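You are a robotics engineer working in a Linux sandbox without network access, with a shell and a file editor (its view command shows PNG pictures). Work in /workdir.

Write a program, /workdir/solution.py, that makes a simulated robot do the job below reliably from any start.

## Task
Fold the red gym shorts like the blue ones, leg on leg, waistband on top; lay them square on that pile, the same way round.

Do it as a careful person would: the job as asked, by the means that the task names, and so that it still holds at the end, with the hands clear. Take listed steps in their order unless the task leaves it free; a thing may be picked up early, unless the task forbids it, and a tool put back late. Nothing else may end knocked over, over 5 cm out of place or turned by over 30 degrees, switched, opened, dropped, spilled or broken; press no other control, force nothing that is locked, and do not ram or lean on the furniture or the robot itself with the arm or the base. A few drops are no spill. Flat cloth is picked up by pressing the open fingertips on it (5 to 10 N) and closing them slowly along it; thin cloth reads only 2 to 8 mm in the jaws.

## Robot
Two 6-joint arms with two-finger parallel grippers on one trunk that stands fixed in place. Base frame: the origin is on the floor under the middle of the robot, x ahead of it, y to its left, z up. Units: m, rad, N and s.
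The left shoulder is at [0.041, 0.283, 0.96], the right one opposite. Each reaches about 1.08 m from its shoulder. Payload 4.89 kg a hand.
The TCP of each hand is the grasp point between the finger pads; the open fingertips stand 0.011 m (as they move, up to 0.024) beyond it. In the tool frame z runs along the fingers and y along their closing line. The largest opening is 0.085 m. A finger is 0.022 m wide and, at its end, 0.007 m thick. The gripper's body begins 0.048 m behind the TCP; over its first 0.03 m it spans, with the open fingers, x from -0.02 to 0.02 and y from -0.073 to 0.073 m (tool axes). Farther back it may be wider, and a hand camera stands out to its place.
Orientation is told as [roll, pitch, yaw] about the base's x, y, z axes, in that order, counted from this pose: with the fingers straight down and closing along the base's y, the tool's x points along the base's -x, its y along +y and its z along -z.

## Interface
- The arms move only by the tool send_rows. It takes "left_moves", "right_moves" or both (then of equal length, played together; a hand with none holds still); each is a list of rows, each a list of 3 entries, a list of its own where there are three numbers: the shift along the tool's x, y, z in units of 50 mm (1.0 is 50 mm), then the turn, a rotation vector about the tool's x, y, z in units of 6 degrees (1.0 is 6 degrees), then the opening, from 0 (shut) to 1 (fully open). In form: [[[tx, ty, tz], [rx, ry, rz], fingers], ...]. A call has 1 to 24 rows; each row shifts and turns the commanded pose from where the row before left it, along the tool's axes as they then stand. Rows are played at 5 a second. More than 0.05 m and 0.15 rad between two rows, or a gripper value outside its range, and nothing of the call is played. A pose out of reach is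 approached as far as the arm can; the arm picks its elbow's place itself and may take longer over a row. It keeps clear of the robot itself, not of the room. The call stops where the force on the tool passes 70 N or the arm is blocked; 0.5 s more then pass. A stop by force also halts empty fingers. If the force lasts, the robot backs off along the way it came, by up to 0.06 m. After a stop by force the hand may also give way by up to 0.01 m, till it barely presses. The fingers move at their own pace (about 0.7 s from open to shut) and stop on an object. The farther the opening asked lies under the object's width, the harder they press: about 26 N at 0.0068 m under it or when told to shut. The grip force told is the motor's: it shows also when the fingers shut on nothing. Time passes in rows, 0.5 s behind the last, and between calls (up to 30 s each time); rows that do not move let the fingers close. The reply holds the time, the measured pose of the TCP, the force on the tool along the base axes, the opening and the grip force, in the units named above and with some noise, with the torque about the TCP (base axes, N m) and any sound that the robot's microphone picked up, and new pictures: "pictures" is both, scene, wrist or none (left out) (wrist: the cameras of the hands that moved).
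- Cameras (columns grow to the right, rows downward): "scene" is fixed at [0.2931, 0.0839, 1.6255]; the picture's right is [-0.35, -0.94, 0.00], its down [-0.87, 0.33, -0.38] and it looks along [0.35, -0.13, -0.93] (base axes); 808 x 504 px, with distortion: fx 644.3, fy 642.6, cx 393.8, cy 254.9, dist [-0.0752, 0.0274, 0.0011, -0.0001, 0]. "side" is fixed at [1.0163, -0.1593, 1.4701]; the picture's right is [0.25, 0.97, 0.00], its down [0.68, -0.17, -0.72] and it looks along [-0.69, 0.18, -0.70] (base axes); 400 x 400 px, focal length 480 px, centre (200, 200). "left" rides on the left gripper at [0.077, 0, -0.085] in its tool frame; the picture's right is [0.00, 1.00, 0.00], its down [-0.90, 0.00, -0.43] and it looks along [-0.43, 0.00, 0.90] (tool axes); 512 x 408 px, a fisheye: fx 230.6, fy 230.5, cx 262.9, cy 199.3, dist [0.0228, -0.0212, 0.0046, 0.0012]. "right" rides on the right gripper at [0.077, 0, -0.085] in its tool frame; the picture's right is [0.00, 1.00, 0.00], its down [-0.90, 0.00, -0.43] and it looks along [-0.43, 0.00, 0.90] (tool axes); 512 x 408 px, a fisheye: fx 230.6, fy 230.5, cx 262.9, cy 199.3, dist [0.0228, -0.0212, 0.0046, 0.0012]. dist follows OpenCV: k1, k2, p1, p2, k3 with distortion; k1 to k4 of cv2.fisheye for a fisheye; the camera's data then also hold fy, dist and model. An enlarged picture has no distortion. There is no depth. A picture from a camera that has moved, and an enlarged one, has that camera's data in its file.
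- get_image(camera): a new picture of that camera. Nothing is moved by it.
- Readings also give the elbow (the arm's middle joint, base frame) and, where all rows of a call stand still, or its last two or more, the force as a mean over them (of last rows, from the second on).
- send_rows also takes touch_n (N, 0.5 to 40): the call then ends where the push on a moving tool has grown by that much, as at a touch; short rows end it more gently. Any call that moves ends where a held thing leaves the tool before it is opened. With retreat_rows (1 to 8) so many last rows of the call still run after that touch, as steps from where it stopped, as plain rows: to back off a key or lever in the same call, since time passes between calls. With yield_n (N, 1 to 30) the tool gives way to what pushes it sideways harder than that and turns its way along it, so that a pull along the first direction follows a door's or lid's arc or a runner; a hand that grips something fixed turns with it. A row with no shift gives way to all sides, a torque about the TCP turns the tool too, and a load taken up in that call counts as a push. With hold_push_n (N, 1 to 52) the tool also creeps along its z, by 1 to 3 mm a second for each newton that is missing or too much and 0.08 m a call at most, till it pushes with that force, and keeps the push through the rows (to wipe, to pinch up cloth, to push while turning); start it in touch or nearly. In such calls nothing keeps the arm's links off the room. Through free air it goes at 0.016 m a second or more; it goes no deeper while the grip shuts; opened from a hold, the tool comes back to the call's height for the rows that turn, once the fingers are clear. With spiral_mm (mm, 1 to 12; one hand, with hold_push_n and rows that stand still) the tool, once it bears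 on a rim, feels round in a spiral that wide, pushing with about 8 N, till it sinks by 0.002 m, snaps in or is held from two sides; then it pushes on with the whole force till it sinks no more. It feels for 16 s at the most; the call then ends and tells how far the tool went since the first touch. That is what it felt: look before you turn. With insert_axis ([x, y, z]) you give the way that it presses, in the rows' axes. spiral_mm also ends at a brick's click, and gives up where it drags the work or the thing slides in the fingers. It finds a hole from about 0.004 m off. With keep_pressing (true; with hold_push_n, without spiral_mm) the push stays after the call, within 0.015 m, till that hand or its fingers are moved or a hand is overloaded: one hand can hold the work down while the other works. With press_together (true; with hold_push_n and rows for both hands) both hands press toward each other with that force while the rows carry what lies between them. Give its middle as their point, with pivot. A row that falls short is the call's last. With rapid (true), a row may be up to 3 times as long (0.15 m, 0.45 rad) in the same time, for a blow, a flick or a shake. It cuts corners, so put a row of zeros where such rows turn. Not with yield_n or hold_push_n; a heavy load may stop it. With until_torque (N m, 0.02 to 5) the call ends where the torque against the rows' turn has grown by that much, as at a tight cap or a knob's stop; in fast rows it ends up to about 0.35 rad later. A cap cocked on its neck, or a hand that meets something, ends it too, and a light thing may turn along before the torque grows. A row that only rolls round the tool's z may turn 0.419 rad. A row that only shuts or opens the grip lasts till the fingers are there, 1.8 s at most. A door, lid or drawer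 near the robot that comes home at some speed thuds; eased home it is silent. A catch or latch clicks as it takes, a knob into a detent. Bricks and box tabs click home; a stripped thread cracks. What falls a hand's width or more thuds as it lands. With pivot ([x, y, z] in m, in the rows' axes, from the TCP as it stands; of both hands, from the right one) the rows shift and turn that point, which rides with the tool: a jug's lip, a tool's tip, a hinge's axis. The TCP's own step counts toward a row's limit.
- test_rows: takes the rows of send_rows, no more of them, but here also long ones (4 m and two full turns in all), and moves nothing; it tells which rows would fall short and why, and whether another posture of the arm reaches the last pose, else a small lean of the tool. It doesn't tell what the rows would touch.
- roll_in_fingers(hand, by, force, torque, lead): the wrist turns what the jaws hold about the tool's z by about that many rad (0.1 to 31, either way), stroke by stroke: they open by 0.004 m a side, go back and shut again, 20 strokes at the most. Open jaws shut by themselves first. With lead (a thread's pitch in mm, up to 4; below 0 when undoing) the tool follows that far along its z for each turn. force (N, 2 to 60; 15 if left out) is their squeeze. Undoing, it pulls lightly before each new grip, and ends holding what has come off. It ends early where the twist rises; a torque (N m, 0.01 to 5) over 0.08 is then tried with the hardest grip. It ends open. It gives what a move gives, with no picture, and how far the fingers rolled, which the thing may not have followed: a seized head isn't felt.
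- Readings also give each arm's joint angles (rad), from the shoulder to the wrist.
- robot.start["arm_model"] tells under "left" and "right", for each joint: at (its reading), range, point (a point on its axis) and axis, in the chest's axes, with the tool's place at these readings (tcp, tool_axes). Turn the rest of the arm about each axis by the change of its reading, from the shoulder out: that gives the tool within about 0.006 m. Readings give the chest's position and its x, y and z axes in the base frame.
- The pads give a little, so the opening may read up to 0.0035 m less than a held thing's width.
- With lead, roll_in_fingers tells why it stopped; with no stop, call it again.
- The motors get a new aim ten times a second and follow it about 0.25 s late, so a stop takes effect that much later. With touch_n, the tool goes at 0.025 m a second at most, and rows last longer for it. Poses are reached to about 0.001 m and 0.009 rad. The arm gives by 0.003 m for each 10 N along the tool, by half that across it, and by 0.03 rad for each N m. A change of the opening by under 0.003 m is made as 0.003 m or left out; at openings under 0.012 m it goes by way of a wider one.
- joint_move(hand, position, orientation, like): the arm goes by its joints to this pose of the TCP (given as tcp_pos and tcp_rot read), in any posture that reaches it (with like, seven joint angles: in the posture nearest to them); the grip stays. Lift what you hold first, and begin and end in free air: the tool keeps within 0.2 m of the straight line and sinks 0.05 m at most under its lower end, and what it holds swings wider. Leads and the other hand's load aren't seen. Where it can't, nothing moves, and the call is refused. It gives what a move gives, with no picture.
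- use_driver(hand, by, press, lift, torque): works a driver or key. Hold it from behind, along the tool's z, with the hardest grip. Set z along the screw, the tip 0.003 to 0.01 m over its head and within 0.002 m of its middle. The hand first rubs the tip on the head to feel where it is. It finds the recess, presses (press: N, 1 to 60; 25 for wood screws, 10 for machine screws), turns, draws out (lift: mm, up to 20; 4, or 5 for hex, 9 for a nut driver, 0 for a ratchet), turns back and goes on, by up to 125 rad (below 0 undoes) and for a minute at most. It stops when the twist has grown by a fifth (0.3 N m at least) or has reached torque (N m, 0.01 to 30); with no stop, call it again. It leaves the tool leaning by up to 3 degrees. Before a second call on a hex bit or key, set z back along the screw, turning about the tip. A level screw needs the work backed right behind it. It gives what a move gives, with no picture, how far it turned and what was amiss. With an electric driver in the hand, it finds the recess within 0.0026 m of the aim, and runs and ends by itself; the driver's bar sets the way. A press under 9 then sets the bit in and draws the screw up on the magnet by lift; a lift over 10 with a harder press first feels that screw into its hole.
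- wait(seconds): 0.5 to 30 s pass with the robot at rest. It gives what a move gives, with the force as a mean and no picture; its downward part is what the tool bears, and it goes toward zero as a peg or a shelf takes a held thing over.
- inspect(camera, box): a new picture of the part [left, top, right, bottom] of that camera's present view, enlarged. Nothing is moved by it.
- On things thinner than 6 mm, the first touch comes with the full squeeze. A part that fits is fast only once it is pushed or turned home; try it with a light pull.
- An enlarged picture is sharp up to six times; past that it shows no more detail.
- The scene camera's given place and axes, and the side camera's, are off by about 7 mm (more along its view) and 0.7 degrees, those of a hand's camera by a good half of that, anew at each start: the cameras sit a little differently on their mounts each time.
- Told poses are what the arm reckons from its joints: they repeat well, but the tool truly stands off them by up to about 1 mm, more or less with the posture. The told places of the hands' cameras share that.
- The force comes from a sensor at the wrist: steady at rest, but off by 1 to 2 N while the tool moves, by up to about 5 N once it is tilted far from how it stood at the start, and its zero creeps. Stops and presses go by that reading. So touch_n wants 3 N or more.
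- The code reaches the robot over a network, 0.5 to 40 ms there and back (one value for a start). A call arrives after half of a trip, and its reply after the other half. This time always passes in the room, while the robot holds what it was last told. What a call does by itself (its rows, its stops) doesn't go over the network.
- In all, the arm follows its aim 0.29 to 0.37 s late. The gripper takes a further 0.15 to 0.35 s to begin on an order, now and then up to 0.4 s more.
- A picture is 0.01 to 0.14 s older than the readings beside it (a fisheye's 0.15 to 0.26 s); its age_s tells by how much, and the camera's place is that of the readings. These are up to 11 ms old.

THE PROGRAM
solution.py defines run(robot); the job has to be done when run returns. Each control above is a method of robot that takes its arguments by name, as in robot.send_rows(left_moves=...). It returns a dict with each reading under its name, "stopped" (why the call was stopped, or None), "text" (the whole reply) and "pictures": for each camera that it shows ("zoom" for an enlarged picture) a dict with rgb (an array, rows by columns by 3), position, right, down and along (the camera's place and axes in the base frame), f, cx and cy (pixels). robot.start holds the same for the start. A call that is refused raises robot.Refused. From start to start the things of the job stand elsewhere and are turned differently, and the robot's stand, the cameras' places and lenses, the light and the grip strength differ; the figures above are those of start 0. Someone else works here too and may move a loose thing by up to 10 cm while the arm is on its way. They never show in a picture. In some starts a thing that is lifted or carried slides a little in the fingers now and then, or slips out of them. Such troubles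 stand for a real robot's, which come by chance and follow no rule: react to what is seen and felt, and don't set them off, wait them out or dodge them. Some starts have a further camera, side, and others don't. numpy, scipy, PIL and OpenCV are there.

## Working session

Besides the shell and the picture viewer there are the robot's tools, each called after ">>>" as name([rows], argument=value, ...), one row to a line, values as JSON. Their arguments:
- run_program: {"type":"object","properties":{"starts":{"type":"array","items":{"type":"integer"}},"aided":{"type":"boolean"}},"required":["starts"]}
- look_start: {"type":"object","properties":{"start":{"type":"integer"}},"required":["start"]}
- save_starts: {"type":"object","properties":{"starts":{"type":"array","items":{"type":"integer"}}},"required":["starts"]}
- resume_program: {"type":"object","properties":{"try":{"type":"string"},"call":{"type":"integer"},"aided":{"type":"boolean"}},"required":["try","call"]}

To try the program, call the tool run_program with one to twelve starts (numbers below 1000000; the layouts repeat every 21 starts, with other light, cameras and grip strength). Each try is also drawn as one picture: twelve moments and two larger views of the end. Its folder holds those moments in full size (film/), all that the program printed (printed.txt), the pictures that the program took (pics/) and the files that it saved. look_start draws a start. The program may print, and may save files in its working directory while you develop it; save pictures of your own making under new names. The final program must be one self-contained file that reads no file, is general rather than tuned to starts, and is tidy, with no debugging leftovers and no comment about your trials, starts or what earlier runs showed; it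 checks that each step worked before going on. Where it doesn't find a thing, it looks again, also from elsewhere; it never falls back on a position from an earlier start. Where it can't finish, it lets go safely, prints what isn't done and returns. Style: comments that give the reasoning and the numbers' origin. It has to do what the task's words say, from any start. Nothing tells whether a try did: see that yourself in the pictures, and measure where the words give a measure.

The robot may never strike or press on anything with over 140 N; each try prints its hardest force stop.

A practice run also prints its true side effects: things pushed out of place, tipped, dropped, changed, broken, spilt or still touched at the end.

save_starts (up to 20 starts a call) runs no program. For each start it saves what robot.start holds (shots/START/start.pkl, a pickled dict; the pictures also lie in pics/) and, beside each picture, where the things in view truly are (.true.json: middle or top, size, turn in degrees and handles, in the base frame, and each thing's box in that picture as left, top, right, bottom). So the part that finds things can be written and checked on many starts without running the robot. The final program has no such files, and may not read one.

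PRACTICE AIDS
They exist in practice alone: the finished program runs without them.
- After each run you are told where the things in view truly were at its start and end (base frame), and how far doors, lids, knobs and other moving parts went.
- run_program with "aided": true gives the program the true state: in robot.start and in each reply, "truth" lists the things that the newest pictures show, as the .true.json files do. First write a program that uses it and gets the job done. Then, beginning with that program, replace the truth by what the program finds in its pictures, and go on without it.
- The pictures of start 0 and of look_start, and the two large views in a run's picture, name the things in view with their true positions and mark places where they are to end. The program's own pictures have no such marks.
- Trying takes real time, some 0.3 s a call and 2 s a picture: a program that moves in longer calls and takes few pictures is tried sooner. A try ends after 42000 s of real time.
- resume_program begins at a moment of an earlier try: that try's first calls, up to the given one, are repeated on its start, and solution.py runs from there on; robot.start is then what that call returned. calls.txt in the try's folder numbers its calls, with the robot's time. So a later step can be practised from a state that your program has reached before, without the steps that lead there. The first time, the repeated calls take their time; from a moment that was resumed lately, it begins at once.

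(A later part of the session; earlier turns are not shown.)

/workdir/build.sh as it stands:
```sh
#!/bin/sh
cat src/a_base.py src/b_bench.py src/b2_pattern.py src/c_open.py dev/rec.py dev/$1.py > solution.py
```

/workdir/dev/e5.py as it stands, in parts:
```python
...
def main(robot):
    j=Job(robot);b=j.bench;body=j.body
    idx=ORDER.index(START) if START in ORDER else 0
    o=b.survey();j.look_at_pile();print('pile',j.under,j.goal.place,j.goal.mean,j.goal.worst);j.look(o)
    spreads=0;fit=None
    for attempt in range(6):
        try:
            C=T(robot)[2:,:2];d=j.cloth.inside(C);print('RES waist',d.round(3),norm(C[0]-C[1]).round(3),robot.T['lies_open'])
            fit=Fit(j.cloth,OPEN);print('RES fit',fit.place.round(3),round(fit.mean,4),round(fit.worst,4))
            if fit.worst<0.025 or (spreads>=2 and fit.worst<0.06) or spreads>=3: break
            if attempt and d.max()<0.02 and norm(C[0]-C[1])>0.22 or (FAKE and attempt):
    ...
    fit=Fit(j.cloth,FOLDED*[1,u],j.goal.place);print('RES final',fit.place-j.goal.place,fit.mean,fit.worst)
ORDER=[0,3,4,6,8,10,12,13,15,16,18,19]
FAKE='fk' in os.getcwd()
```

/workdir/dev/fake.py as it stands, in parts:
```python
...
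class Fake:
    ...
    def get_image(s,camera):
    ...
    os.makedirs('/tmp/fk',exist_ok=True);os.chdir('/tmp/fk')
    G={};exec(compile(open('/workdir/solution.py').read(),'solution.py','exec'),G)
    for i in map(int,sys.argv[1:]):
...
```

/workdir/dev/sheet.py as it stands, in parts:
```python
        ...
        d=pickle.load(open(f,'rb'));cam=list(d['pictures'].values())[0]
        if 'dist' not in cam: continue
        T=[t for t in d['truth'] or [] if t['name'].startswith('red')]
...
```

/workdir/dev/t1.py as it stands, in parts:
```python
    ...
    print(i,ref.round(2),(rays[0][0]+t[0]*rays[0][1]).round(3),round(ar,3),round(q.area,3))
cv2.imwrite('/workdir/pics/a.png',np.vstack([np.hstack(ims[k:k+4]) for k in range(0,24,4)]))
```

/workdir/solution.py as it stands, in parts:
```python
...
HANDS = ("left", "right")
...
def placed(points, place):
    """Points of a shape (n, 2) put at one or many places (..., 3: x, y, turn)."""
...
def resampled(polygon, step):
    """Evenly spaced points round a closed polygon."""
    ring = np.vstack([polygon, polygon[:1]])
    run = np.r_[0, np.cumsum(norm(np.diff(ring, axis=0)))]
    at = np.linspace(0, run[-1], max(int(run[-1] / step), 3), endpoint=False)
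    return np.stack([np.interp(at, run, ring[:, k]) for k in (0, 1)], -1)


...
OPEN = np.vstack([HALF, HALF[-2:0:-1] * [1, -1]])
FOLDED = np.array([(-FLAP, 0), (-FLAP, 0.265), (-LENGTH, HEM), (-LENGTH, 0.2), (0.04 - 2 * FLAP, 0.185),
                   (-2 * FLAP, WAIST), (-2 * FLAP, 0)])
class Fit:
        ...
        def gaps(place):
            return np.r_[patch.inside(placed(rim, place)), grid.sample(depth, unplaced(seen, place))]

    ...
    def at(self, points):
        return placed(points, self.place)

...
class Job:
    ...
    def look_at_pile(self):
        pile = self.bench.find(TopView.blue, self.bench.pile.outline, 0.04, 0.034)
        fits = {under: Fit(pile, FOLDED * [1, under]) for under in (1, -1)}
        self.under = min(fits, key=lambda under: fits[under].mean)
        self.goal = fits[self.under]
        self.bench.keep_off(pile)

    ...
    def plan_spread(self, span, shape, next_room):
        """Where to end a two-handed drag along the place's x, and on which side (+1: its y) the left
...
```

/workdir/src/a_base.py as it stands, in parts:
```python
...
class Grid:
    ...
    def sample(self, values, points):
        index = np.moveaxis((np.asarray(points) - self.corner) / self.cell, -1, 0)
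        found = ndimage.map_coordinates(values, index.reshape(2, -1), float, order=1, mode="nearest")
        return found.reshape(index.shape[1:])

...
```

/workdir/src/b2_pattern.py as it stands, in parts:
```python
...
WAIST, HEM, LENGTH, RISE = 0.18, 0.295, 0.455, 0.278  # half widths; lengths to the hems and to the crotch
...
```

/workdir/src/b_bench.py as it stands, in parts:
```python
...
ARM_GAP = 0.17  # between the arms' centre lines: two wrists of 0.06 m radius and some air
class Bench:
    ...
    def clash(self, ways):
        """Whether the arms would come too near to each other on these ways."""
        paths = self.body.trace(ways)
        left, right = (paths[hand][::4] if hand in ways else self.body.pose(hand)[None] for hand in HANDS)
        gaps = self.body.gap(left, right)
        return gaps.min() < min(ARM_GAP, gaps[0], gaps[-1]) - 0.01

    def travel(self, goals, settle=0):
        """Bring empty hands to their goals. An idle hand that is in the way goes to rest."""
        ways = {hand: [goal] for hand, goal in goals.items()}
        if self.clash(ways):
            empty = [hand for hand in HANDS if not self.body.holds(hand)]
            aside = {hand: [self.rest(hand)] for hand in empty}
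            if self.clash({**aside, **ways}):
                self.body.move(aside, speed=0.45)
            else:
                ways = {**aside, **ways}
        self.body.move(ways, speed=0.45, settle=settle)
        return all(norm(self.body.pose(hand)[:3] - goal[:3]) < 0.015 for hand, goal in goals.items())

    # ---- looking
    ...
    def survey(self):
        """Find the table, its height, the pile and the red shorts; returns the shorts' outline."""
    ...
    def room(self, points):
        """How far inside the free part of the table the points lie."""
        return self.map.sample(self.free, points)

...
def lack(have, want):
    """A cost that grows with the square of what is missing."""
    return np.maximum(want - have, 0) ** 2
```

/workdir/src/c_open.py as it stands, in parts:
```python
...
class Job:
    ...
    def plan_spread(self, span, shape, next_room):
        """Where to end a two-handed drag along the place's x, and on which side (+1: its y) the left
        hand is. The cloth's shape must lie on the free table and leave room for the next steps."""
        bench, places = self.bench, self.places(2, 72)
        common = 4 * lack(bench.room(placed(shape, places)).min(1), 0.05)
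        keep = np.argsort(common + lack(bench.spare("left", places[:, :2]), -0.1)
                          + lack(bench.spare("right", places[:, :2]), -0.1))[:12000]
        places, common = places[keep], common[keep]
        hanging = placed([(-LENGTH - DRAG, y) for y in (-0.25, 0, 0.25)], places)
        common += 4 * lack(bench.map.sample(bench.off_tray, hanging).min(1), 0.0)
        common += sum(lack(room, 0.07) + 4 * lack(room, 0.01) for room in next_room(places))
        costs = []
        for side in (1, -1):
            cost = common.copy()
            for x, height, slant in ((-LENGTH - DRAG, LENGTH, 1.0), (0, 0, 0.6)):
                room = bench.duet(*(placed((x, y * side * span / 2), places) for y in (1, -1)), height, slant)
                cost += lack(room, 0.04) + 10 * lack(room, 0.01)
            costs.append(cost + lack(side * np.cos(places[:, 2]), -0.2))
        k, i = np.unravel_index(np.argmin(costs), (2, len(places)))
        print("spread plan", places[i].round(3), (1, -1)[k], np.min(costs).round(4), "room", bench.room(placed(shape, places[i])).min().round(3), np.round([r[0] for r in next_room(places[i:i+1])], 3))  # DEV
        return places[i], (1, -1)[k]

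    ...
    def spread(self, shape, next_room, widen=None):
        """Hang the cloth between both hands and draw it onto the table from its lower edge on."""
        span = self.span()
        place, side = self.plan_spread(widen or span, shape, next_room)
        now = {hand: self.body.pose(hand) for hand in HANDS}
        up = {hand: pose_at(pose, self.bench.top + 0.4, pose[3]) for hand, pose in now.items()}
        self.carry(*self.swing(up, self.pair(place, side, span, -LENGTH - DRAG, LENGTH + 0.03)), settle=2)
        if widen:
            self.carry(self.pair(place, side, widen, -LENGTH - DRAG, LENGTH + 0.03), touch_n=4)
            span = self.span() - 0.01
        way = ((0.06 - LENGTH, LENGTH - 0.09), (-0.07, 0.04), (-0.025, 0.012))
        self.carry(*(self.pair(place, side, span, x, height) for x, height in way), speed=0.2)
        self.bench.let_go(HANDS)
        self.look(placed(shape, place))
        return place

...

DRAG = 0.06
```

```bash
cd /workdir && python - <<'E'
p='/workdir/src/b_bench.py'
s=open(p).read()
s=s.replace("return gaps.min() < min(ARM_GAP, gaps[0], gaps[-1]) - 0.01","return gaps.min() < min(ARM_GAP - 0.015, gaps[0] - 0.005)")
s=s.replace('''                ways = {**aside, **ways}
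        self.body.move''','''                ways = {**aside, **ways}
            if self.clash(ways):
                return False
        self.body.move''')
open(p,'w').write(s)
E
./build.sh e5; cat > dev/plans.py <<'E'
import sys,os,time;sys.path.insert(0,'/workdir/dev')
from fake import Fake
os.makedirs('/tmp/fk',exist_ok=True);os.chdir('/tmp/fk')
exec(open('/workdir/solution.py').read())
ims=[]
for i in (0,1,2,5,7,8,9,11,14,17,19,20):
    j=Job(Fake(i,globals()));b=j.bench;b.survey();j.look_at_pile();print(i,j.under,round(j.goal.mean,4),end=' ')
    shape = np.vstack([OPEN, resampled(OPEN, 0.12), FOLDED[-2:] * [1, j.under] + [0.03, 0]])
    t=time.time();place,side=j.plan_spread(0.31,shape,j.folding_room)
    im=np.zeros(b.map.shape+(3,),np.uint8);im[b.table>0]=(120,120,120);im[b.free>0]=(140,190,220)
    im=cv2.resize(im,None,fx=1.6,fy=1.6)
    px=lambda P:((np.asarray(P)-b.map.corner)/b.map.cell*1.6)[...,::-1].round().astype(np.int32)
    cv2.polylines(im,[px(placed(OPEN,place))],True,(0,0,255));cv2.polylines(im,[px(placed(FOLDED,place))],True,(0,0,120));cv2.polylines(im,[px(j.goal.at(FOLDED))],True,(255,0,0))
    for h in HANDS: cv2.circle(im,tuple(map(int,px(b.arm[h].foot[:2]))),int(1.02/0.005),(0,255,0));cv2.circle(im,tuple(map(int,px(b.arm[h].foot[:2]))),int(.93/0.005),(0,128,0))
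    im=im[::-1,::-1].copy();cv2.putText(im,str(i),(5,15),0,.5,(255,255,255));ims.append(im)
cv2.imwrite('/workdir/pics/a.png',np.vstack([np.hstack(ims[k:k+3]) for k in range(0,12,3)]))
E
python dev/plans.py
```

```text
0 1 0.004 spread plan [0.886 0.16  0.785] 1 0.0059 room 0.028 [0.027 0.118 0.277]
1 1 0.0027 spread plan [0.934 0.128 0.349] 1 0.0426 room -0.05 [0.016 0.075 0.311]
2 1 0.0036 spread plan [0.95  0.304 0.087] 1 0.09 room -0.076 [-0.028  0.084  0.345]
5 1 0.0027 spread plan [ 0.918 -0.128  6.109] 1 0.0487 room -0.052 [0.004 0.016 0.245]
7 1 0.0083 spread plan [0.55  0.224 1.833] -1 0.0003 room 0.048 [0.07  0.133 0.163]
8 1 0.0022 spread plan [ 0.758 -0.112  4.887] 1 0.0163 room -0.006 [0.087 0.028 0.15 ]
9 1 0.0043 spread plan [0.95  0.304 0.087] 1 0.0704 room -0.054 [-0.028  0.084  0.345]
11 1 0.0025 spread plan [0.662 0.32  1.658] -1 0.0032 room 0.027 [0.056 0.122 0.226]
14 1 0.0029 spread plan [ 0.518 -0.496  4.451] -1 0.0061 room 0.024 [0.016 0.171 0.3  ]
17 1 0.0076 spread plan [0.822 0.048 1.484] 1 0.031 room -0.021 [0.021 0.145 0.096]
19 1 0.003 spread plan [0.886 0.128 0.698] 1 0.0044 room 0.028 [0.021 0.092 0.269]
20 1 0.0033 spread plan [ 0.95  -0.272  6.196] 1 0.0309 room -0.023 [0.001 0.04  0.134]
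```

View /workdir/pics/a.png

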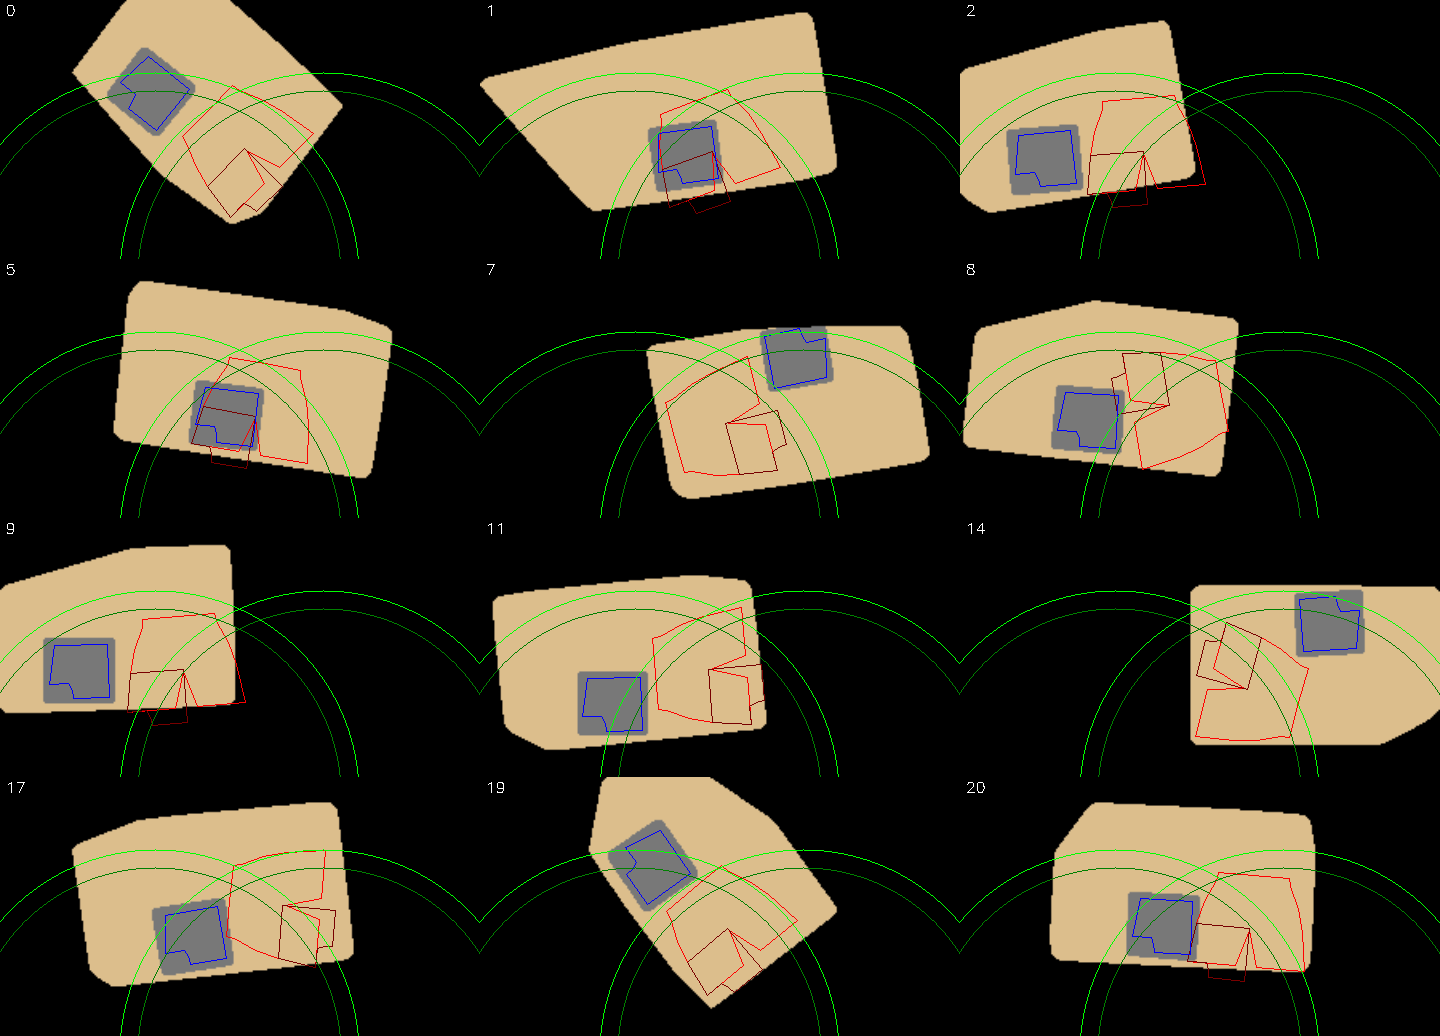

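```bash
cd /workdir && python - <<'E'
p='/workdir/src/c_open.py'
s=open(p).read()
s=s.replace('''        common = 4 * lack(bench.room(placed(shape, places)).min(1), 0.05)
''','''        cloth = placed(shape, places)
        common = 3 * lack(bench.room(cloth).min(1), 0.04) + 30 * lack(bench.map.sample(bench.off_tray, cloth), 0.0).sum(1)
''')
s=s.replace("DRAG = 0.06","DRAG = 0.03")
s=s.replace("way = ((0.06 - LENGTH, LENGTH - 0.09)","way = ((0.06 - LENGTH, LENGTH - 0.08)")
open(p,'w').write(s)
p='/workdir/dev/e5.py'
s=open(p).read()
s=s.replace("ORDER=[0,3,4,6,8,10,12,13,15,16,18,19]","ORDER=[0,3,7,6,8,10,11,13,15,16,18,14]")
s=s.replace("    idx=ORDER","""    carry0=j.carry
    def carry(*stops,**k):
        carry0(*stops,**k)
        if k.get('settle') and not FAKE and (len(stops[0])==2 or spreads):
            robot.get_image(camera='side' if 'side' in robot.start['pictures'] else 'scene')
    j.carry=carry
    idx=ORDER""")
open(p,'w').write(s)
E
sed -i "s/if 'dist' not in cam: continue/if list(d['pictures'])[0] not in HANDS: continue/" dev/sheet.py
./build.sh e5; python dev/plans.py;  python dev/fake.py 0 7 11 2>&1 | grep -v "RES\|share" | cut -c1-200
```

```text
0 1 0.004 spread plan [0.87  0.16  0.785] 1 0.0036 room 0.012 [0.042 0.102 0.261]
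1 1 0.0027 spread plan [ 0.806 -0.016  1.484] 1 0.0621 room -0.071 [0.008 0.194 0.06 ]
2 1 0.0036 spread plan [0.742 0.064 4.8  ] 1 0.0557 room -0.06 [0.039 0.122 0.176]
5 1 0.0027 spread plan [ 0.71  -0.144  1.309] 1 0.0457 room -0.051 [0.008 0.156 0.06 ]
7 1 0.0083 spread plan [0.55  0.224 1.833] -1 0.0 room 0.048 [0.07  0.133 0.163]
8 1 0.0022 spread plan [ 0.758 -0.112  4.887] 1 0.0087 room -0.006 [0.087 0.028 0.15 ]
9 1 0.0043 spread plan [0.806 0.048 4.887] 1 0.0439 room -0.054 [-0.011  0.061  0.136]
11 1 0.0025 spread plan [0.63  0.32  1.745] -1 0.0016 room 0.023 [0.043 0.111 0.218]
14 1 0.0029 spread plan [ 0.55  -0.48   4.538] -1 0.004 room 0.018 [0.029 0.163 0.281]
17 1 0.0076 spread plan [0.822 0.032 1.484] 1 0.0207 room -0.018 [0.015 0.154 0.084]
19 1 0.003 spread plan [0.87  0.16  0.785] 1 0.0023 room 0.022 [0.042 0.102 0.261]
20 1 0.0033 spread plan [ 0.806 -0.032  1.396] 1 0.0239 room -0.03 [-0.003  0.197  0.072]
CRASH  ~~~~~~~~~~~^^^^^^^^^^^^^^^^^^^^^^^^^^^^^^^^^^^^^^^^^^^^^^^^^^^
  File "solution.py", line 847, in fold_legs
    self.pinch_corners(dict(zip(hands, moving)), closing)
    ~~~~~~~~~~~~~~~~~~^^^^^^^^^^^^^^^^^^^^^^^^^^^^^^^^^^^
  File "solution.py", line 688, in pinch_corners
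    raise Slipped
Slipped

== 0 6.7
pile 1 [1.2015611  0.08151739 5.60607652] 0.004044648402053602 0.02076921511097311
spread plan [ 0.95  -0.096  5.934] 1 0.0001 room 0.038 [0.129]
spread plan [0.87  0.16  0.785] 1 0.0038 room 0.012 [0.042 0.102 0.261]
Traceback (most recent call last):
  File "solution.py", line 889, in run
    try: main(Rec(robot))
         ~~~~^^^^^^^^^^^^
  File "solution.py", line 931, in main
    j.fold_legs(fit,[None,fit.place[2],fit.place[2]+np.pi/2][v],h)
    ~~~~~~~~~~~^^^^^^^^^^^^^^^^^^^^^^^^^^^^^^^^^^^^^^^^^^^^^^^^^^^
  File "solution.py", line 847, in fold_legs
    self.pinch_corners(dict(zip(hands, moving)), closing)
    ~~~~~~~~~~~~~~~~~~^^^^^^^^^^^^^^^^^^^^^^^^^^^^^^^^^^^
  File "solution.py", line 688, in pinch_corners
    raise Slipped
Slipped
#65 t=112.5 w=7 fold_legs>pinch_corners>
CRASH  ~~~~~~~~~~~^^^^^^^^^^^^^^^^^^^^^^^^^^^^^^^^^^^^^^^^^^^^^^^^^^^
  File "solution.py", line 847, in fold_legs
    self.pinch_corners(dict(zip(hands, moving)), closing)
    ~~~~~~~~~~~~~~~~~~^^^^^^^^^^^^^^^^^^^^^^^^^^^^^^^^^^^
  File "solution.py", line 688, in pinch_corners
    raise Slipped
Slipped

== 7 5.4
pile 1 [ 0.53736155 -0.33048734  3.34478617] 0.008321007377187998 0.0229780775619016
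spread plan [ 0.47  -0.08   3.491] -1 0.0 room 0.036 [0.067]
spread plan [0.55  0.224 1.833] -1 0.0 room 0.048 [0.07  0.133 0.163]
Traceback (most recent call last):
  File "solution.py", line 889, in run
    try: main(Rec(robot))
         ~~~~^^^^^^^^^^^^
  File "solution.py", line 931, in main
    j.fold_legs(fit,[None,fit.place[2],fit.place[2]+np.pi/2][v],h)
    ~~~~~~~~~~~^^^^^^^^^^^^^^^^^^^^^^^^^^^^^^^^^^^^^^^^^^^^^^^^^^^
  File "solution.py", line 847, in fold_legs
    self.pinch_corners(dict(zip(hands, moving)), closing)
    ~~~~~~~~~~~~~~~~~~^^^^^^^^^^^^^^^^^^^^^^^^^^^^^^^^^^^
  File "solution.py", line 688, in pinch_corners
    raise Slipped
Slipped
#62 t=107.1 w=5 fold_legs>pinch_corners>
CRASH  ~~~~~~~~~~~^^^^^^^^^^^^^^^^^^^^^^^^^^^^^^^^^^^^^^^^^^^^^^^^^^^
  File "solution.py", line 847, in fold_legs
    self.pinch_corners(dict(zip(hands, moving)), closing)
    ~~~~~~~~~~~~~~~~~~^^^^^^^^^^^^^^^^^^^^^^^^^^^^^^^^^^^
  File "solution.py", line 688, in pinch_corners
    raise Slipped
Slipped

== 11 6.5
pile 1 [0.91197138 0.40178567 6.31349801] 0.0025079425208855404 0.016089085128720725
spread plan [0.966 0.16  0.262] 1 0.0003 room 0.036 [0.149]
spread plan [0.662 0.32  1.658] -1 0.0011 room 0.027 [0.056 0.122 0.226]
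Traceback (most recent call last):
  File "solution.py", line 889, in run
    try: main(Rec(robot))
         ~~~~^^^^^^^^^^^^
  File "solution.py", line 931, in main
    j.fold_legs(fit,[None,fit.place[2],fit.place[2]+np.pi/2][v],h)
    ~~~~~~~~~~~^^^^^^^^^^^^^^^^^^^^^^^^^^^^^^^^^^^^^^^^^^^^^^^^^^^
  File "solution.py", line 847, in fold_legs
    self.pinch_corners(dict(zip(hands, moving)), closing)
    ~~~~~~~~~~~~~~~~~~^^^^^^^^^^^^^^^^^^^^^^^^^^^^^^^^^^^
  File "solution.py", line 688, in pinch_corners
    raise Slipped
Slipped
#60 t=106.2 w=7 fold_legs>pinch_corners>
```

>>> run_program(starts=[0,3,7,6,8,10,11,13,15,16,18,14], aided=true)

```text
start 0: the program ran to its end; ended at 357 s after 149 calls; force stops 0; side effects: none; picture: runs/009_start0/film.png
truly, at the start (base frame, m): red gym shorts middle [0.638, 0.086, 0.782], its own corners (two of the hem, then the upper outer ends) [[0.657, 0.047, 0.751], [0.751, 0.127, 0.751], [0.691, 0.214, 0.756], [0.572, 0.159, 0.752]], the middle of its top edge [0.683, 0.153, 0.751], 18% lying open
truly, at the end (base frame, m): red gym shorts middle [0.791, -0.009, 0.76], its own corners (two of the hem, then the upper outer ends) [[0.944, 0.209, 0.751], [0.498, 0.054, 0.763], [0.73, -0.271, 0.774], [0.767, 0.037, 0.787]], the middle of its top edge [0.761, -0.133, 0.77], 61% lying open; folded blue shorts middle [0.974, 0.447, 0.778], turned 51.0 degrees; folded blue shorts middle [0.981, 0.442, 0.762], turned 50.0 degrees; linen tray middle [0.97, 0.446, 0.756], turned 51.0 degrees

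start 3: the program ran to its end; ended at 158 s after 71 calls; force stops 0; side effects: none; picture: runs/009_start3/film.png
truly, at the start (base frame, m): red gym shorts middle [0.744, -0.1, 0.782], its own corners (two of the hem, then the upper outer ends) [[0.779, -0.126, 0.751], [0.824, -0.01, 0.751], [0.729, 0.037, 0.756], [0.651, -0.067, 0.752]], the middle of its top edge [0.751, -0.02, 0.751], 19% lying open; folded blue shorts middle [0.726, 0.395, 0.778], turned 82.0 degrees; folded blue shorts middle [0.736, 0.392, 0.762], turned 80.0 degrees; linen tray middle [0.723, 0.392, 0.756], turned 81.0 degrees
truly, at the end (base frame, m): red gym shorts middle [0.93, 0.412, 0.772], its own corners (two of the hem, then the upper outer ends) [[0.846, 0.576, 0.758], [0.909, 0.578, 0.778], [0.963, 0.135, 0.764], [1.011, 0.379, 0.754]], the middle of its top edge [0.965, 0.223, 0.755], 33% lying open; folded blue shorts middle [0.726, 0.395, 0.778], turned 82.0 degrees; folded blue shorts middle [0.736, 0.392, 0.762], turned 80.0 degrees; linen tray middle [0.723, 0.392, 0.756], turned 81.0 degrees

start 7: the program ran to its end; ended at 462 s after 180 calls; force stops 0; side effects: none; picture: runs/009_start7/film.png
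truly, at the start (base frame, m): red gym shorts middle [0.818, 0.172, 0.782], its own corners (two of the hem, then the upper outer ends) [[0.777, 0.184, 0.751], [0.773, 0.06, 0.751], [0.878, 0.047, 0.756], [0.916, 0.172, 0.752]], the middle of its top edge [0.839, 0.094, 0.751], 18% lying open
truly, at the end (base frame, m): red gym shorts middle [0.552, 0.046, 0.767], its own corners (two of the hem, then the upper outer ends) [[0.711, 0.235, 0.757], [0.602, -0.253, 0.751], [0.545, 0.021, 0.751], [0.469, 0.15, 0.751]], the middle of its top edge [0.425, 0.089, 0.801], 47% lying open

start 6: the program ran to its end; ended at 431 s after 164 calls; force stops 0; side effects: none; picture: runs/009_start6/film.png
truly, at the start (base frame, m): red gym shorts middle [0.78, -0.085, 0.782], its own corners (two of the hem, then the upper outer ends) [[0.818, -0.107, 0.751], [0.849, 0.014, 0.751], [0.749, 0.049, 0.756], [0.685, -0.064, 0.752]], the middle of its top edge [0.778, -0.005, 0.751], 18% lying open
truly, at the end (base frame, m): red gym shorts middle [0.793, 0.034, 0.761], its own corners (two of the hem, then the upper outer ends) [[0.964, 0.127, 0.757], [0.607, -0.179, 0.751], [0.67, 0.138, 0.796], [0.958, 0.119, 0.797]], the middle of its top edge [0.816, 0.122, 0.792], 58% lying open; folded blue shorts middle [0.757, 0.473, 0.778], turned 88.0 degrees; folded blue shorts middle [0.767, 0.476, 0.762], turned 86.0 degrees; linen tray middle [0.754, 0.469, 0.756], turned 87.0 degrees

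start 8: the program ran to its end; ended at 246 s after 99 calls; force stops 0; side effects: none; picture: runs/009_start8/film.png
truly, at the start (base frame, m): red gym shorts middle [0.613, 0.109, 0.782], its own corners (two of the hem, then the upper outer ends) [[0.657, 0.109, 0.751], [0.623, 0.228, 0.751], [0.519, 0.21, 0.756], [0.519, 0.079, 0.752]], the middle of its top edge [0.571, 0.177, 0.751], 18% lying open; folded blue shorts middle [0.628, 0.555, 0.778], turned 87.0 degrees; folded blue shorts middle [0.638, 0.556, 0.762], turned 85.0 degrees; linen tray middle [0.625, 0.552, 0.756], turned 86.0 degrees
truly, at the end (base frame, m): red gym shorts middle [0.607, 0.091, 0.76], its own corners (two of the hem, then the upper outer ends) [[0.871, -0.091, 0.755], [0.806, 0.219, 0.761], [0.398, 0.19, 0.761], [0.423, -0.07, 0.755]], the middle of its top edge [0.456, 0.094, 0.752], 68% lying open

start 10: the program ran to its end; ended at 270 s after 128 calls; force stops 0; side effects: none; picture: runs/009_start10/film.png
truly, at the start (base frame, m): red gym shorts middle [0.658, -0.013, 0.782], its own corners (two of the hem, then the upper outer ends) [[0.697, -0.032, 0.751], [0.721, 0.09, 0.751], [0.619, 0.119, 0.756], [0.561, 0.002, 0.752]], the middle of its top edge [0.651, 0.067, 0.751], 19% lying open
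truly, at the end (base frame, m): red gym shorts middle [0.684, 0.536, 0.797], its own corners (two of the hem, then the upper outer ends) [[0.483, 0.348, 0.758], [0.525, 0.674, 0.783], [0.839, 0.637, 0.772], [0.723, 0.647, 0.816]], the middle of its top edge [0.855, 0.587, 0.823], 33% lying open; folded blue shorts middle [0.653, 0.598, 0.778], turned 84.0 degrees; folded blue shorts middle [0.664, 0.601, 0.762], turned 82.0 degrees; linen tray middle [0.65, 0.594, 0.756], turned 83.0 degrees

start 11: the program ran to its end; ended at 360 s after 164 calls; force stops 0; side effects: pile tray was pushed out of place; picture: runs/009_start11/film.png
truly, at the start (base frame, m): red gym shorts middle [0.66, 0.005, 0.782], its own corners (two of the hem, then the upper outer ends) [[0.704, 0.003, 0.751], [0.676, 0.123, 0.751], [0.571, 0.11, 0.756], [0.566, -0.021, 0.752]], the middle of its top edge [0.622, 0.074, 0.751], 18% lying open; folded blue shorts middle [0.513, 0.535, 0.778], turned 92.0 degrees; folded blue shorts middle [0.524, 0.535, 0.762], turned 90.0 degrees
truly, at the end (base frame, m): red gym shorts middle [0.533, 0.491, 0.804], its own corners (two of the hem, then the upper outer ends) [[0.385, 0.392, 0.788], [0.356, 0.317, 0.773], [0.527, 0.553, 0.788], [0.681, 0.571, 0.801]], the middle of its top edge [0.607, 0.603, 0.788], 27% lying open; folded blue shorts middle [0.529, 0.482, 0.778], turned 95.0 degrees; folded blue shorts middle [0.54, 0.482, 0.762], turned 94.0 degrees; linen tray middle [0.525, 0.482, 0.756], turned 93.0 degrees

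start 13: the program ran to its end; ended at 397 s after 155 calls; force stops 0; side effects: none; picture: runs/009_start13/film.png
truly, at the start (base frame, m): red gym shorts middle [0.657, -0.016, 0.782], its own corners (two of the hem, then the upper outer ends) [[0.7, -0.014, 0.751], [0.66, 0.103, 0.751], [0.557, 0.079, 0.756], [0.565, -0.051, 0.752]], the middle of its top edge [0.611, 0.049, 0.751], 19% lying open; folded blue shorts middle [0.586, 0.51, 0.778], turned 93.0 degrees; folded blue shorts middle [0.595, 0.512, 0.762], turned 92.0 degrees; linen tray middle [0.583, 0.507, 0.756], turned 93.0 degrees
truly, at the end (base frame, m): red gym shorts middle [0.589, 0.041, 0.763], its own corners (two of the hem, then the upper outer ends) [[0.873, -0.075, 0.767], [0.711, 0.23, 0.751], [0.437, 0.131, 0.756], [0.444, -0.129, 0.751]], the middle of its top edge [0.547, -0.015, 0.754], 63% lying open

start 15: the program ran to its end; ended at 317 s after 130 calls; force stops 0; side effects: none; picture: runs/009_start15/film.png
truly, at the start (base frame, m): red gym shorts middle [0.725, -0.165, 0.782], its own corners (two of the hem, then the upper outer ends) [[0.769, -0.165, 0.751], [0.738, -0.045, 0.751], [0.633, -0.062, 0.756], [0.632, -0.193, 0.752]], the middle of its top edge [0.684, -0.096, 0.751], 19% lying open; folded blue shorts middle [0.606, 0.466, 0.778], turned 101.0 degrees; folded blue shorts middle [0.614, 0.468, 0.762], turned 99.0 degrees
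truly, at the end (base frame, m): red gym shorts middle [0.715, 0.056, 0.758], its own corners (two of the hem, then the upper outer ends) [[1.01, -0.048, 0.755], [0.573, -0.26, 0.757], [0.478, 0.193, 0.752], [0.764, 0.303, 0.751]], the middle of its top edge [0.623, 0.275, 0.751], 82% lying open; folded blue shorts middle [0.606, 0.466, 0.778], turned 101.0 degrees; folded blue shorts middle [0.614, 0.468, 0.762], turned 99.0 degrees; linen tray middle [0.604, 0.462, 0.756], turned 100.0 degrees

start 16: the program ran to its end; ended at 349 s after 134 calls; force stops 0; side effects: none; picture: runs/009_start16/film.png
truly, at the start (base frame, m): red gym shorts middle [0.595, -0.047, 0.782], its own corners (two of the hem, then the upper outer ends) [[0.633, -0.068, 0.751], [0.66, 0.053, 0.751], [0.559, 0.086, 0.756], [0.498, -0.029, 0.752]], the middle of its top edge [0.59, 0.032, 0.751], 19% lying open
truly, at the end (base frame, m): red gym shorts middle [0.592, 0.091, 0.758], its own corners (two of the hem, then the upper outer ends) [[0.788, -0.172, 0.775], [0.845, 0.315, 0.751], [0.394, 0.283, 0.752], [0.359, -0.014, 0.751]], the middle of its top edge [0.415, 0.136, 0.752], 82% lying open

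start 18: the program ran to its end; ended at 329 s after 135 calls; force stops 0; side effects: none; picture: runs/009_start18/film.png
truly, at the start (base frame, m): red gym shorts middle [0.737, 0.043, 0.782], its own corners (two of the hem, then the upper outer ends) [[0.772, 0.017, 0.751], [0.818, 0.132, 0.751], [0.724, 0.181, 0.756], [0.645, 0.076, 0.752]], the middle of its top edge [0.745, 0.123, 0.751], 19% lying open
truly, at the end (base frame, m): red gym shorts middle [0.875, 0.035, 0.76], its own corners (two of the hem, then the upper outer ends) [[1.046, 0.287, 0.773], [1.0, -0.182, 0.751], [0.708, -0.155, 0.759], [0.652, 0.167, 0.762]], the middle of its top edge [0.676, 0.001, 0.756], 63% lying open

start 14: the program ran to its end; ended at 207 s after 92 calls; force stops 0; side effects: none; picture: runs/009_start14/film.png
truly, at the start (base frame, m): red gym shorts middle [0.871, -0.212, 0.782], its own corners (two of the hem, then the upper outer ends) [[0.831, -0.193, 0.751], [0.808, -0.315, 0.751], [0.909, -0.345, 0.756], [0.967, -0.228, 0.752]], the middle of its top edge [0.878, -0.292, 0.751], 18% lying open
truly, at the end (base frame, m): red gym shorts middle [0.568, -0.305, 0.758], its own corners (two of the hem, then the upper outer ends) [[0.762, -0.216, 0.751], [0.412, -0.029, 0.751], [0.333, -0.457, 0.784], [0.67, -0.535, 0.794]], the middle of its top edge [0.49, -0.535, 0.752], 82% lying open
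```

```bash
cd /workdir; for k in 0 3 7 6 8 10 11 13 15 16 18 14; do echo "== $k $(grep -c . runs/009_start$k/log.txt) $(grep '^#.* t=' runs/009_start$k/log.txt | tail -1 | cut -d' ' -f2,3)"; grep "^RES\|STOP\|EXTRA" runs/009_start$k/log.txt | grep -v "feel_table\|RES fit" | sed 's/RES //; s/^\(#[0-9]*\) t=[^ ]* w=[^ ]* \([^ ]*\).*STOP/\1 \2/; s/the commanded.*//' | cut -c1-110 | tr '\n' '|' | cut -c1-1000; echo; done; python dev/sheet.py pics/a.png 250 0.45 0 9:0:spread\>look 9:3:spread\>look 9:7:spread\>look 9:6:spread\>look 9:8:spread\>look 9:10:spread\>look;  python dev/sheet.py pics/b.png 250 0.45 0 9:11:spread\>look 9:13:spread\>look 9:15:spread\>look 9:16:spread\>look 9:18:spread\>look 9:14:spread\>look
```

```text
== 0 298 t=356.9 w=5961
waist [0.003 0.002] 0.131 0.18|waist [0.001 0.07 ] 0.336 0.58|    EXTRA ['left hand out of reach, approached as far as the arm can: row 10 (row 10: the arm would meet the o|    EXTRA ['left hand out of reach, approached as far as the arm can: row 15 (row 15: the arm would meet the o|#60 spread_by_hems>spread>carry>carry stopped in row 3 (left hand): the force on the tool changed by as much a|waist [0.012 0.056] 0.336 0.56|#79 spread_by_hems>trail>carry>carry stopped in row 15 (left hand): the held thing left the tool; |slipped|waist [ 0.024 -0.006] 0.089 0.21|#105 spread_by_hems>spread>carry>carry stopped in row 2 (right hand): the force on the tool changed by as much|waist [0.    0.002] 0.35 0.56|spread variant 0|waist [-0.001  0.04 ] 0.316 0.47|    EXTRA ['left hand out of reach, approached as far as the arm can: row 8 (row 8: the arm would meet the oth|    EXTRA ['left hand out of reach, approached as far as the arm can: row 1 (row 1: the arm would meet the oth|    EXTRA ['left hand

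== 3 152 t=158.1 w=2733
waist [0.017 0.011] 0.13 0.19|slipped|waist [0.004 0.012] 0.124 0.19|#54 spread_by_hems>spread>carry>carry stopped in row 3 (right hand): the force on the tool changed by as much |waist [0.013 0.02 ] 0.249 0.33|spread variant 1|slipped|waist [0.015 0.019] 0.249 0.33|spread variant 2|slipped|waist [0.015 0.02 ] 0.249 0.33|spread variant 0|slipped|waist [0.014 0.019] 0.249 0.33|

== 7 355 t=461.9 w=6706
waist [0.009 0.007] 0.131 0.18|    EXTRA ['left hand out of reach, approached as far as the arm can: row 14 (row 14: the arm would meet the o|waist [0.073 0.001] 0.346 0.5|    EXTRA ['left hand out of reach, approached as far as the arm can: row 14 (row 14: the arm would meet the o|#62 spread_by_hems>spread>carry>carry stopped in row 2 (left hand): the force on the tool changed by as much a|waist [-0.006  0.113] 0.179 0.63|#91 spread_by_hems>spread>carry>carry stopped in row 3 (left hand): the force on the tool changed by as much a|waist [ 0.116 -0.004] 0.17 0.62|#119 spread_by_hems>spread>carry>carry stopped in row 3 (left hand): the force on the tool changed by as much |waist [-0.001  0.115] 0.148 0.63|#147 spread_by_hems>spread>carry>carry stopped in row 4 (right hand): the force on the tool changed by as much|waist [0.024 0.024] 0.246 0.45|    EXTRA ['left hand out of reach, approached as far as the arm can: row 9 (row 9: the arm would meet the oth|    EXTRA ['left hand out of reac

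== 6 325 t=430.8 w=6731
waist [0.013 0.01 ] 0.13 0.18|#34 spread_by_hems>spread>carry>carry stopped in row 4 (right hand): the force on the tool changed by as much |waist [0.119 0.037] 0.125 0.5|    EXTRA ['left hand out of reach, approached as far as the arm can: row 21 (row 21: the arm would meet the o|#63 spread_by_hems>spread>carry>carry stopped in row 2 (left hand): the force on the tool changed by as much a|waist [0.095 0.068] 0.155 0.67|waist [0.088 0.011] 0.303 0.6|    EXTRA ['left hand out of reach, approached as far as the arm can: row 21 (row 21: the arm would meet the o|waist [0.028 0.002] 0.247 0.65|#148 spread_by_hems>spread>carry>carry stopped in row 2 (left hand): the force on the tool changed by as much |waist [0.01  0.004] 0.292 0.5|spread variant 0|

== 8 204 t=246.1 w=4557
waist [0.008 0.003] 0.131 0.18|#34 spread_by_hems>spread>carry>carry stopped in row 3 (right hand): the force on the tool changed by as much |waist [0.028 0.015] 0.158 0.4|#62 spread_by_hems>spread>carry>carry stopped in row 4 (right hand): the force on the tool changed by as much |waist [-0.003 -0.007] 0.276 0.63|spread variant 1|waist [-0.006 -0.001] 0.269 0.69|spread variant 2|waist [-0.006 -0.005] 0.266 0.69|spread variant 0|waist [-0.004 -0.011] 0.261 0.68|

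== 10 265 t=269.6 w=4737
waist [0.014 0.003] 0.131 0.19|#15 spread_by_hems>trail>carry>carry stopped in row 5 (left hand): the held thing left the tool; |slipped|waist [ 0.001 -0.   ] 0.128 0.19|#42 spread_by_hems>spread>carry>carry stopped in row 2 (right hand): the force on the tool changed by as much |waist [-0.005 -0.001] 0.371 0.6|spread variant 2|waist [-0.011 -0.003] 0.376 0.88|spread variant 0|slipped|waist [-0.012 -0.001] 0.376 0.88|fold1 variant 2 0.035|test 2 5 w 0.0081 0.0081 z [0.782 0.762 0.756 0.797] 0.768|test 2 0 w 0.0052 0.0048 z [0.781 0.761 0.772 0.813] 0.802|test 2 3 w 0.0056 0.0052 z [0.781 0.761 0.781 0.82 ] 0.796|    EXTRA ['left hand out of reach, approached as far as the arm can: row 8 (row 8: the arm would meet the oth|    EXTRA ['left hand out of reach, approached as far as the arm can: row 3 (row 3: the arm would meet the oth|test 4 6 w 0.0104 0.0081 z [0.781 0.761 0.808 0.808] 0.856|test 4 4 w 0.0104 0.0096 z [0.781 0.761 0.828 0.794] 0.861|final [-0.01329651 -0.07821429 -0.033445

== 11 333 t=359.9 w=5827
waist [0.008 0.007] 0.131 0.18|#34 spread_by_hems>spread>carry>carry stopped in row 3 (right hand): the force on the tool changed by as much |waist [0.008 0.076] 0.334 0.56|waist [0.004 0.004] 0.319 0.71|spread variant 0|waist [0.002 0.008] 0.329 0.87|spread variant 1|waist [0.003 0.   ] 0.328 0.84|fold1 variant 0 0.012|test 2 6 w 0.0112 0.0092 z [0.765 0.757 0.803 0.829] 0.824|test 2 1 w 0.0072 0.0072 z [0.766 0.762 0.765 0.835] 0.809|#121 tests>edge_pinch>pinch stopped in row 2 (left hand): the force on the tool changed by as much as was aske|test 2 3 missed|#129 tests>edge_pinch>pinch stopped in row 2 (left hand): the force on the tool changed by as much as was aske|test 2 4 w 0.0016 0.0016 z [0.766 0.761 0.764 0.834] 0.796|    EXTRA ['left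 hand out of reach, approached as far as the arm can: row 8 (row 8: the arm would meet the oth|    EXTRA ['left hand out of reach, approached as far as the arm can: row 2 (row 2: the arm would meet the oth|test 4 7 w 0.0088 0.0072 z [0.763 0.762 0

== 13 303 t=396.6 w=6595
waist [0.017 0.012] 0.13 0.19|#34 spread_by_hems>spread>carry>carry stopped in row 2 (left hand): the force on the tool changed by as much a|waist [0.001 0.005] 0.358 0.56|spread variant 1|waist [0.035 0.032] 0.346 0.7|#75 spread_by_hems>spread>carry>carry stopped in row 3 (left hand): the force on the tool changed by as much a|waist [-0.002  0.11 ] 0.116 0.53|#110 spread_by_hems>spread>carry>carry stopped in row 1 (left hand): the force on the tool changed by as much |waist [0.008 0.038] 0.075 0.53|#140 spread_by_hems>spread>carry>carry stopped in row 3 (left hand): the force on the tool changed by as much |waist [0.01  0.008] 0.248 0.51|spread variant 2|

== 15 260 t=317.3 w=5544
waist [0.008 0.006] 0.131 0.19|#16 spread_by_hems>trail>carry>carry stopped in row 11 (right hand): the held thing left the tool; |slipped|waist [0.05  0.016] 0.054 0.17|#43 spread_by_hems>spread>carry>carry stopped in row 2 (right hand): the force on the tool changed by as much |waist [0.004 0.019] 0.316 0.6|spread variant 2|waist [0.    0.047] 0.327 0.74|    EXTRA ['left hand out of reach, approached as far as the arm can: row 12 (row 12: the arm would meet the o|    EXTRA ['left hand out of reach, approached as far as the arm can: row 1 (row 1: the arm would meet the oth|#84 spread_by_hems>spread>carry>carry stopped in row 2 (left hand): the force on the tool changed by as much a|waist [0.002 0.032] 0.276 0.52|#114 spread_by_hems>spread>carry>carry stopped in row 3 (left hand): the force on the tool changed by as much |waist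 [-0.001  0.006] 0.348 0.59|spread variant 0|

== 16 269 t=349.3 w=5707
waist [0.017 0.014] 0.13 0.19|#39 spread_by_hems>spread>carry>carry stopped in row 3 (right hand): the force on the tool changed by as much |waist [0.022 0.048] 0.282 0.54|waist [-0.009 -0.004] 0.347 0.74|spread variant 0|waist [-0.008  0.015] 0.312 0.88|spread variant 1|waist [0.001 0.036] 0.253 0.79|#119 spread_by_hems>spread>carry>carry stopped in row 2 (left hand): the force on the tool changed by as much |waist [-0.006 -0.002] 0.296 0.61|spread variant 2|

== 18 267 t=329.4 w=5900
waist [0.012 0.01 ] 0.131 0.19|#15 spread_by_hems>trail>carry>carry stopped in row 17 (left hand): the held thing left the tool; |slipped|waist [0.072 0.006] 0.099 0.18|    EXTRA ['right hand out of reach, approached as far as the arm can: row 9 (row 9: the arm would meet the ot|#32 spread_by_hems>trail>carry>carry stopped in row 10 (right hand): the held thing left the tool; |slipped|waist [-0.003  0.019] 0.111 0.32|#58 spread_by_hems>spread>carry>carry stopped in row 3 (right hand): the force on the tool changed by as much |waist [-0.002  0.002] 0.281 0.54|spread variant 1|waist [0.049 0.02 ] 0.275 0.64|#99 spread_by_hems>spread>carry>carry stopped in row 4 (left hand): the force on the tool changed by as much a|waist [0.008 0.042] 0.293 0.33|#130 spread_by_hems>spread>carry>carry stopped in row 3 (left hand): the force on the tool changed by as much |

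== 14 192 t=207.4 w=3502
waist [0.004 0.003] 0.131 0.18|#34 spread_by_hems>spread>carry>carry stopped in row 5 (left hand): the force on the tool changed by as much a|waist [0.059 0.023] 0.295 0.55|#62 spread_by_hems>spread>carry>carry stopped in row 3 (right hand): the force on the tool changed by as much |waist [-0.004  0.003] 0.365 0.65|spread variant 2|waist [0.001 0.01 ] 0.346 0.82|spread variant 0|slipped|waist [-0.006  0.019] 0.346 0.82|spread variant 1|slipped|waist [-0.006  0.019] 0.346 0.82|
```

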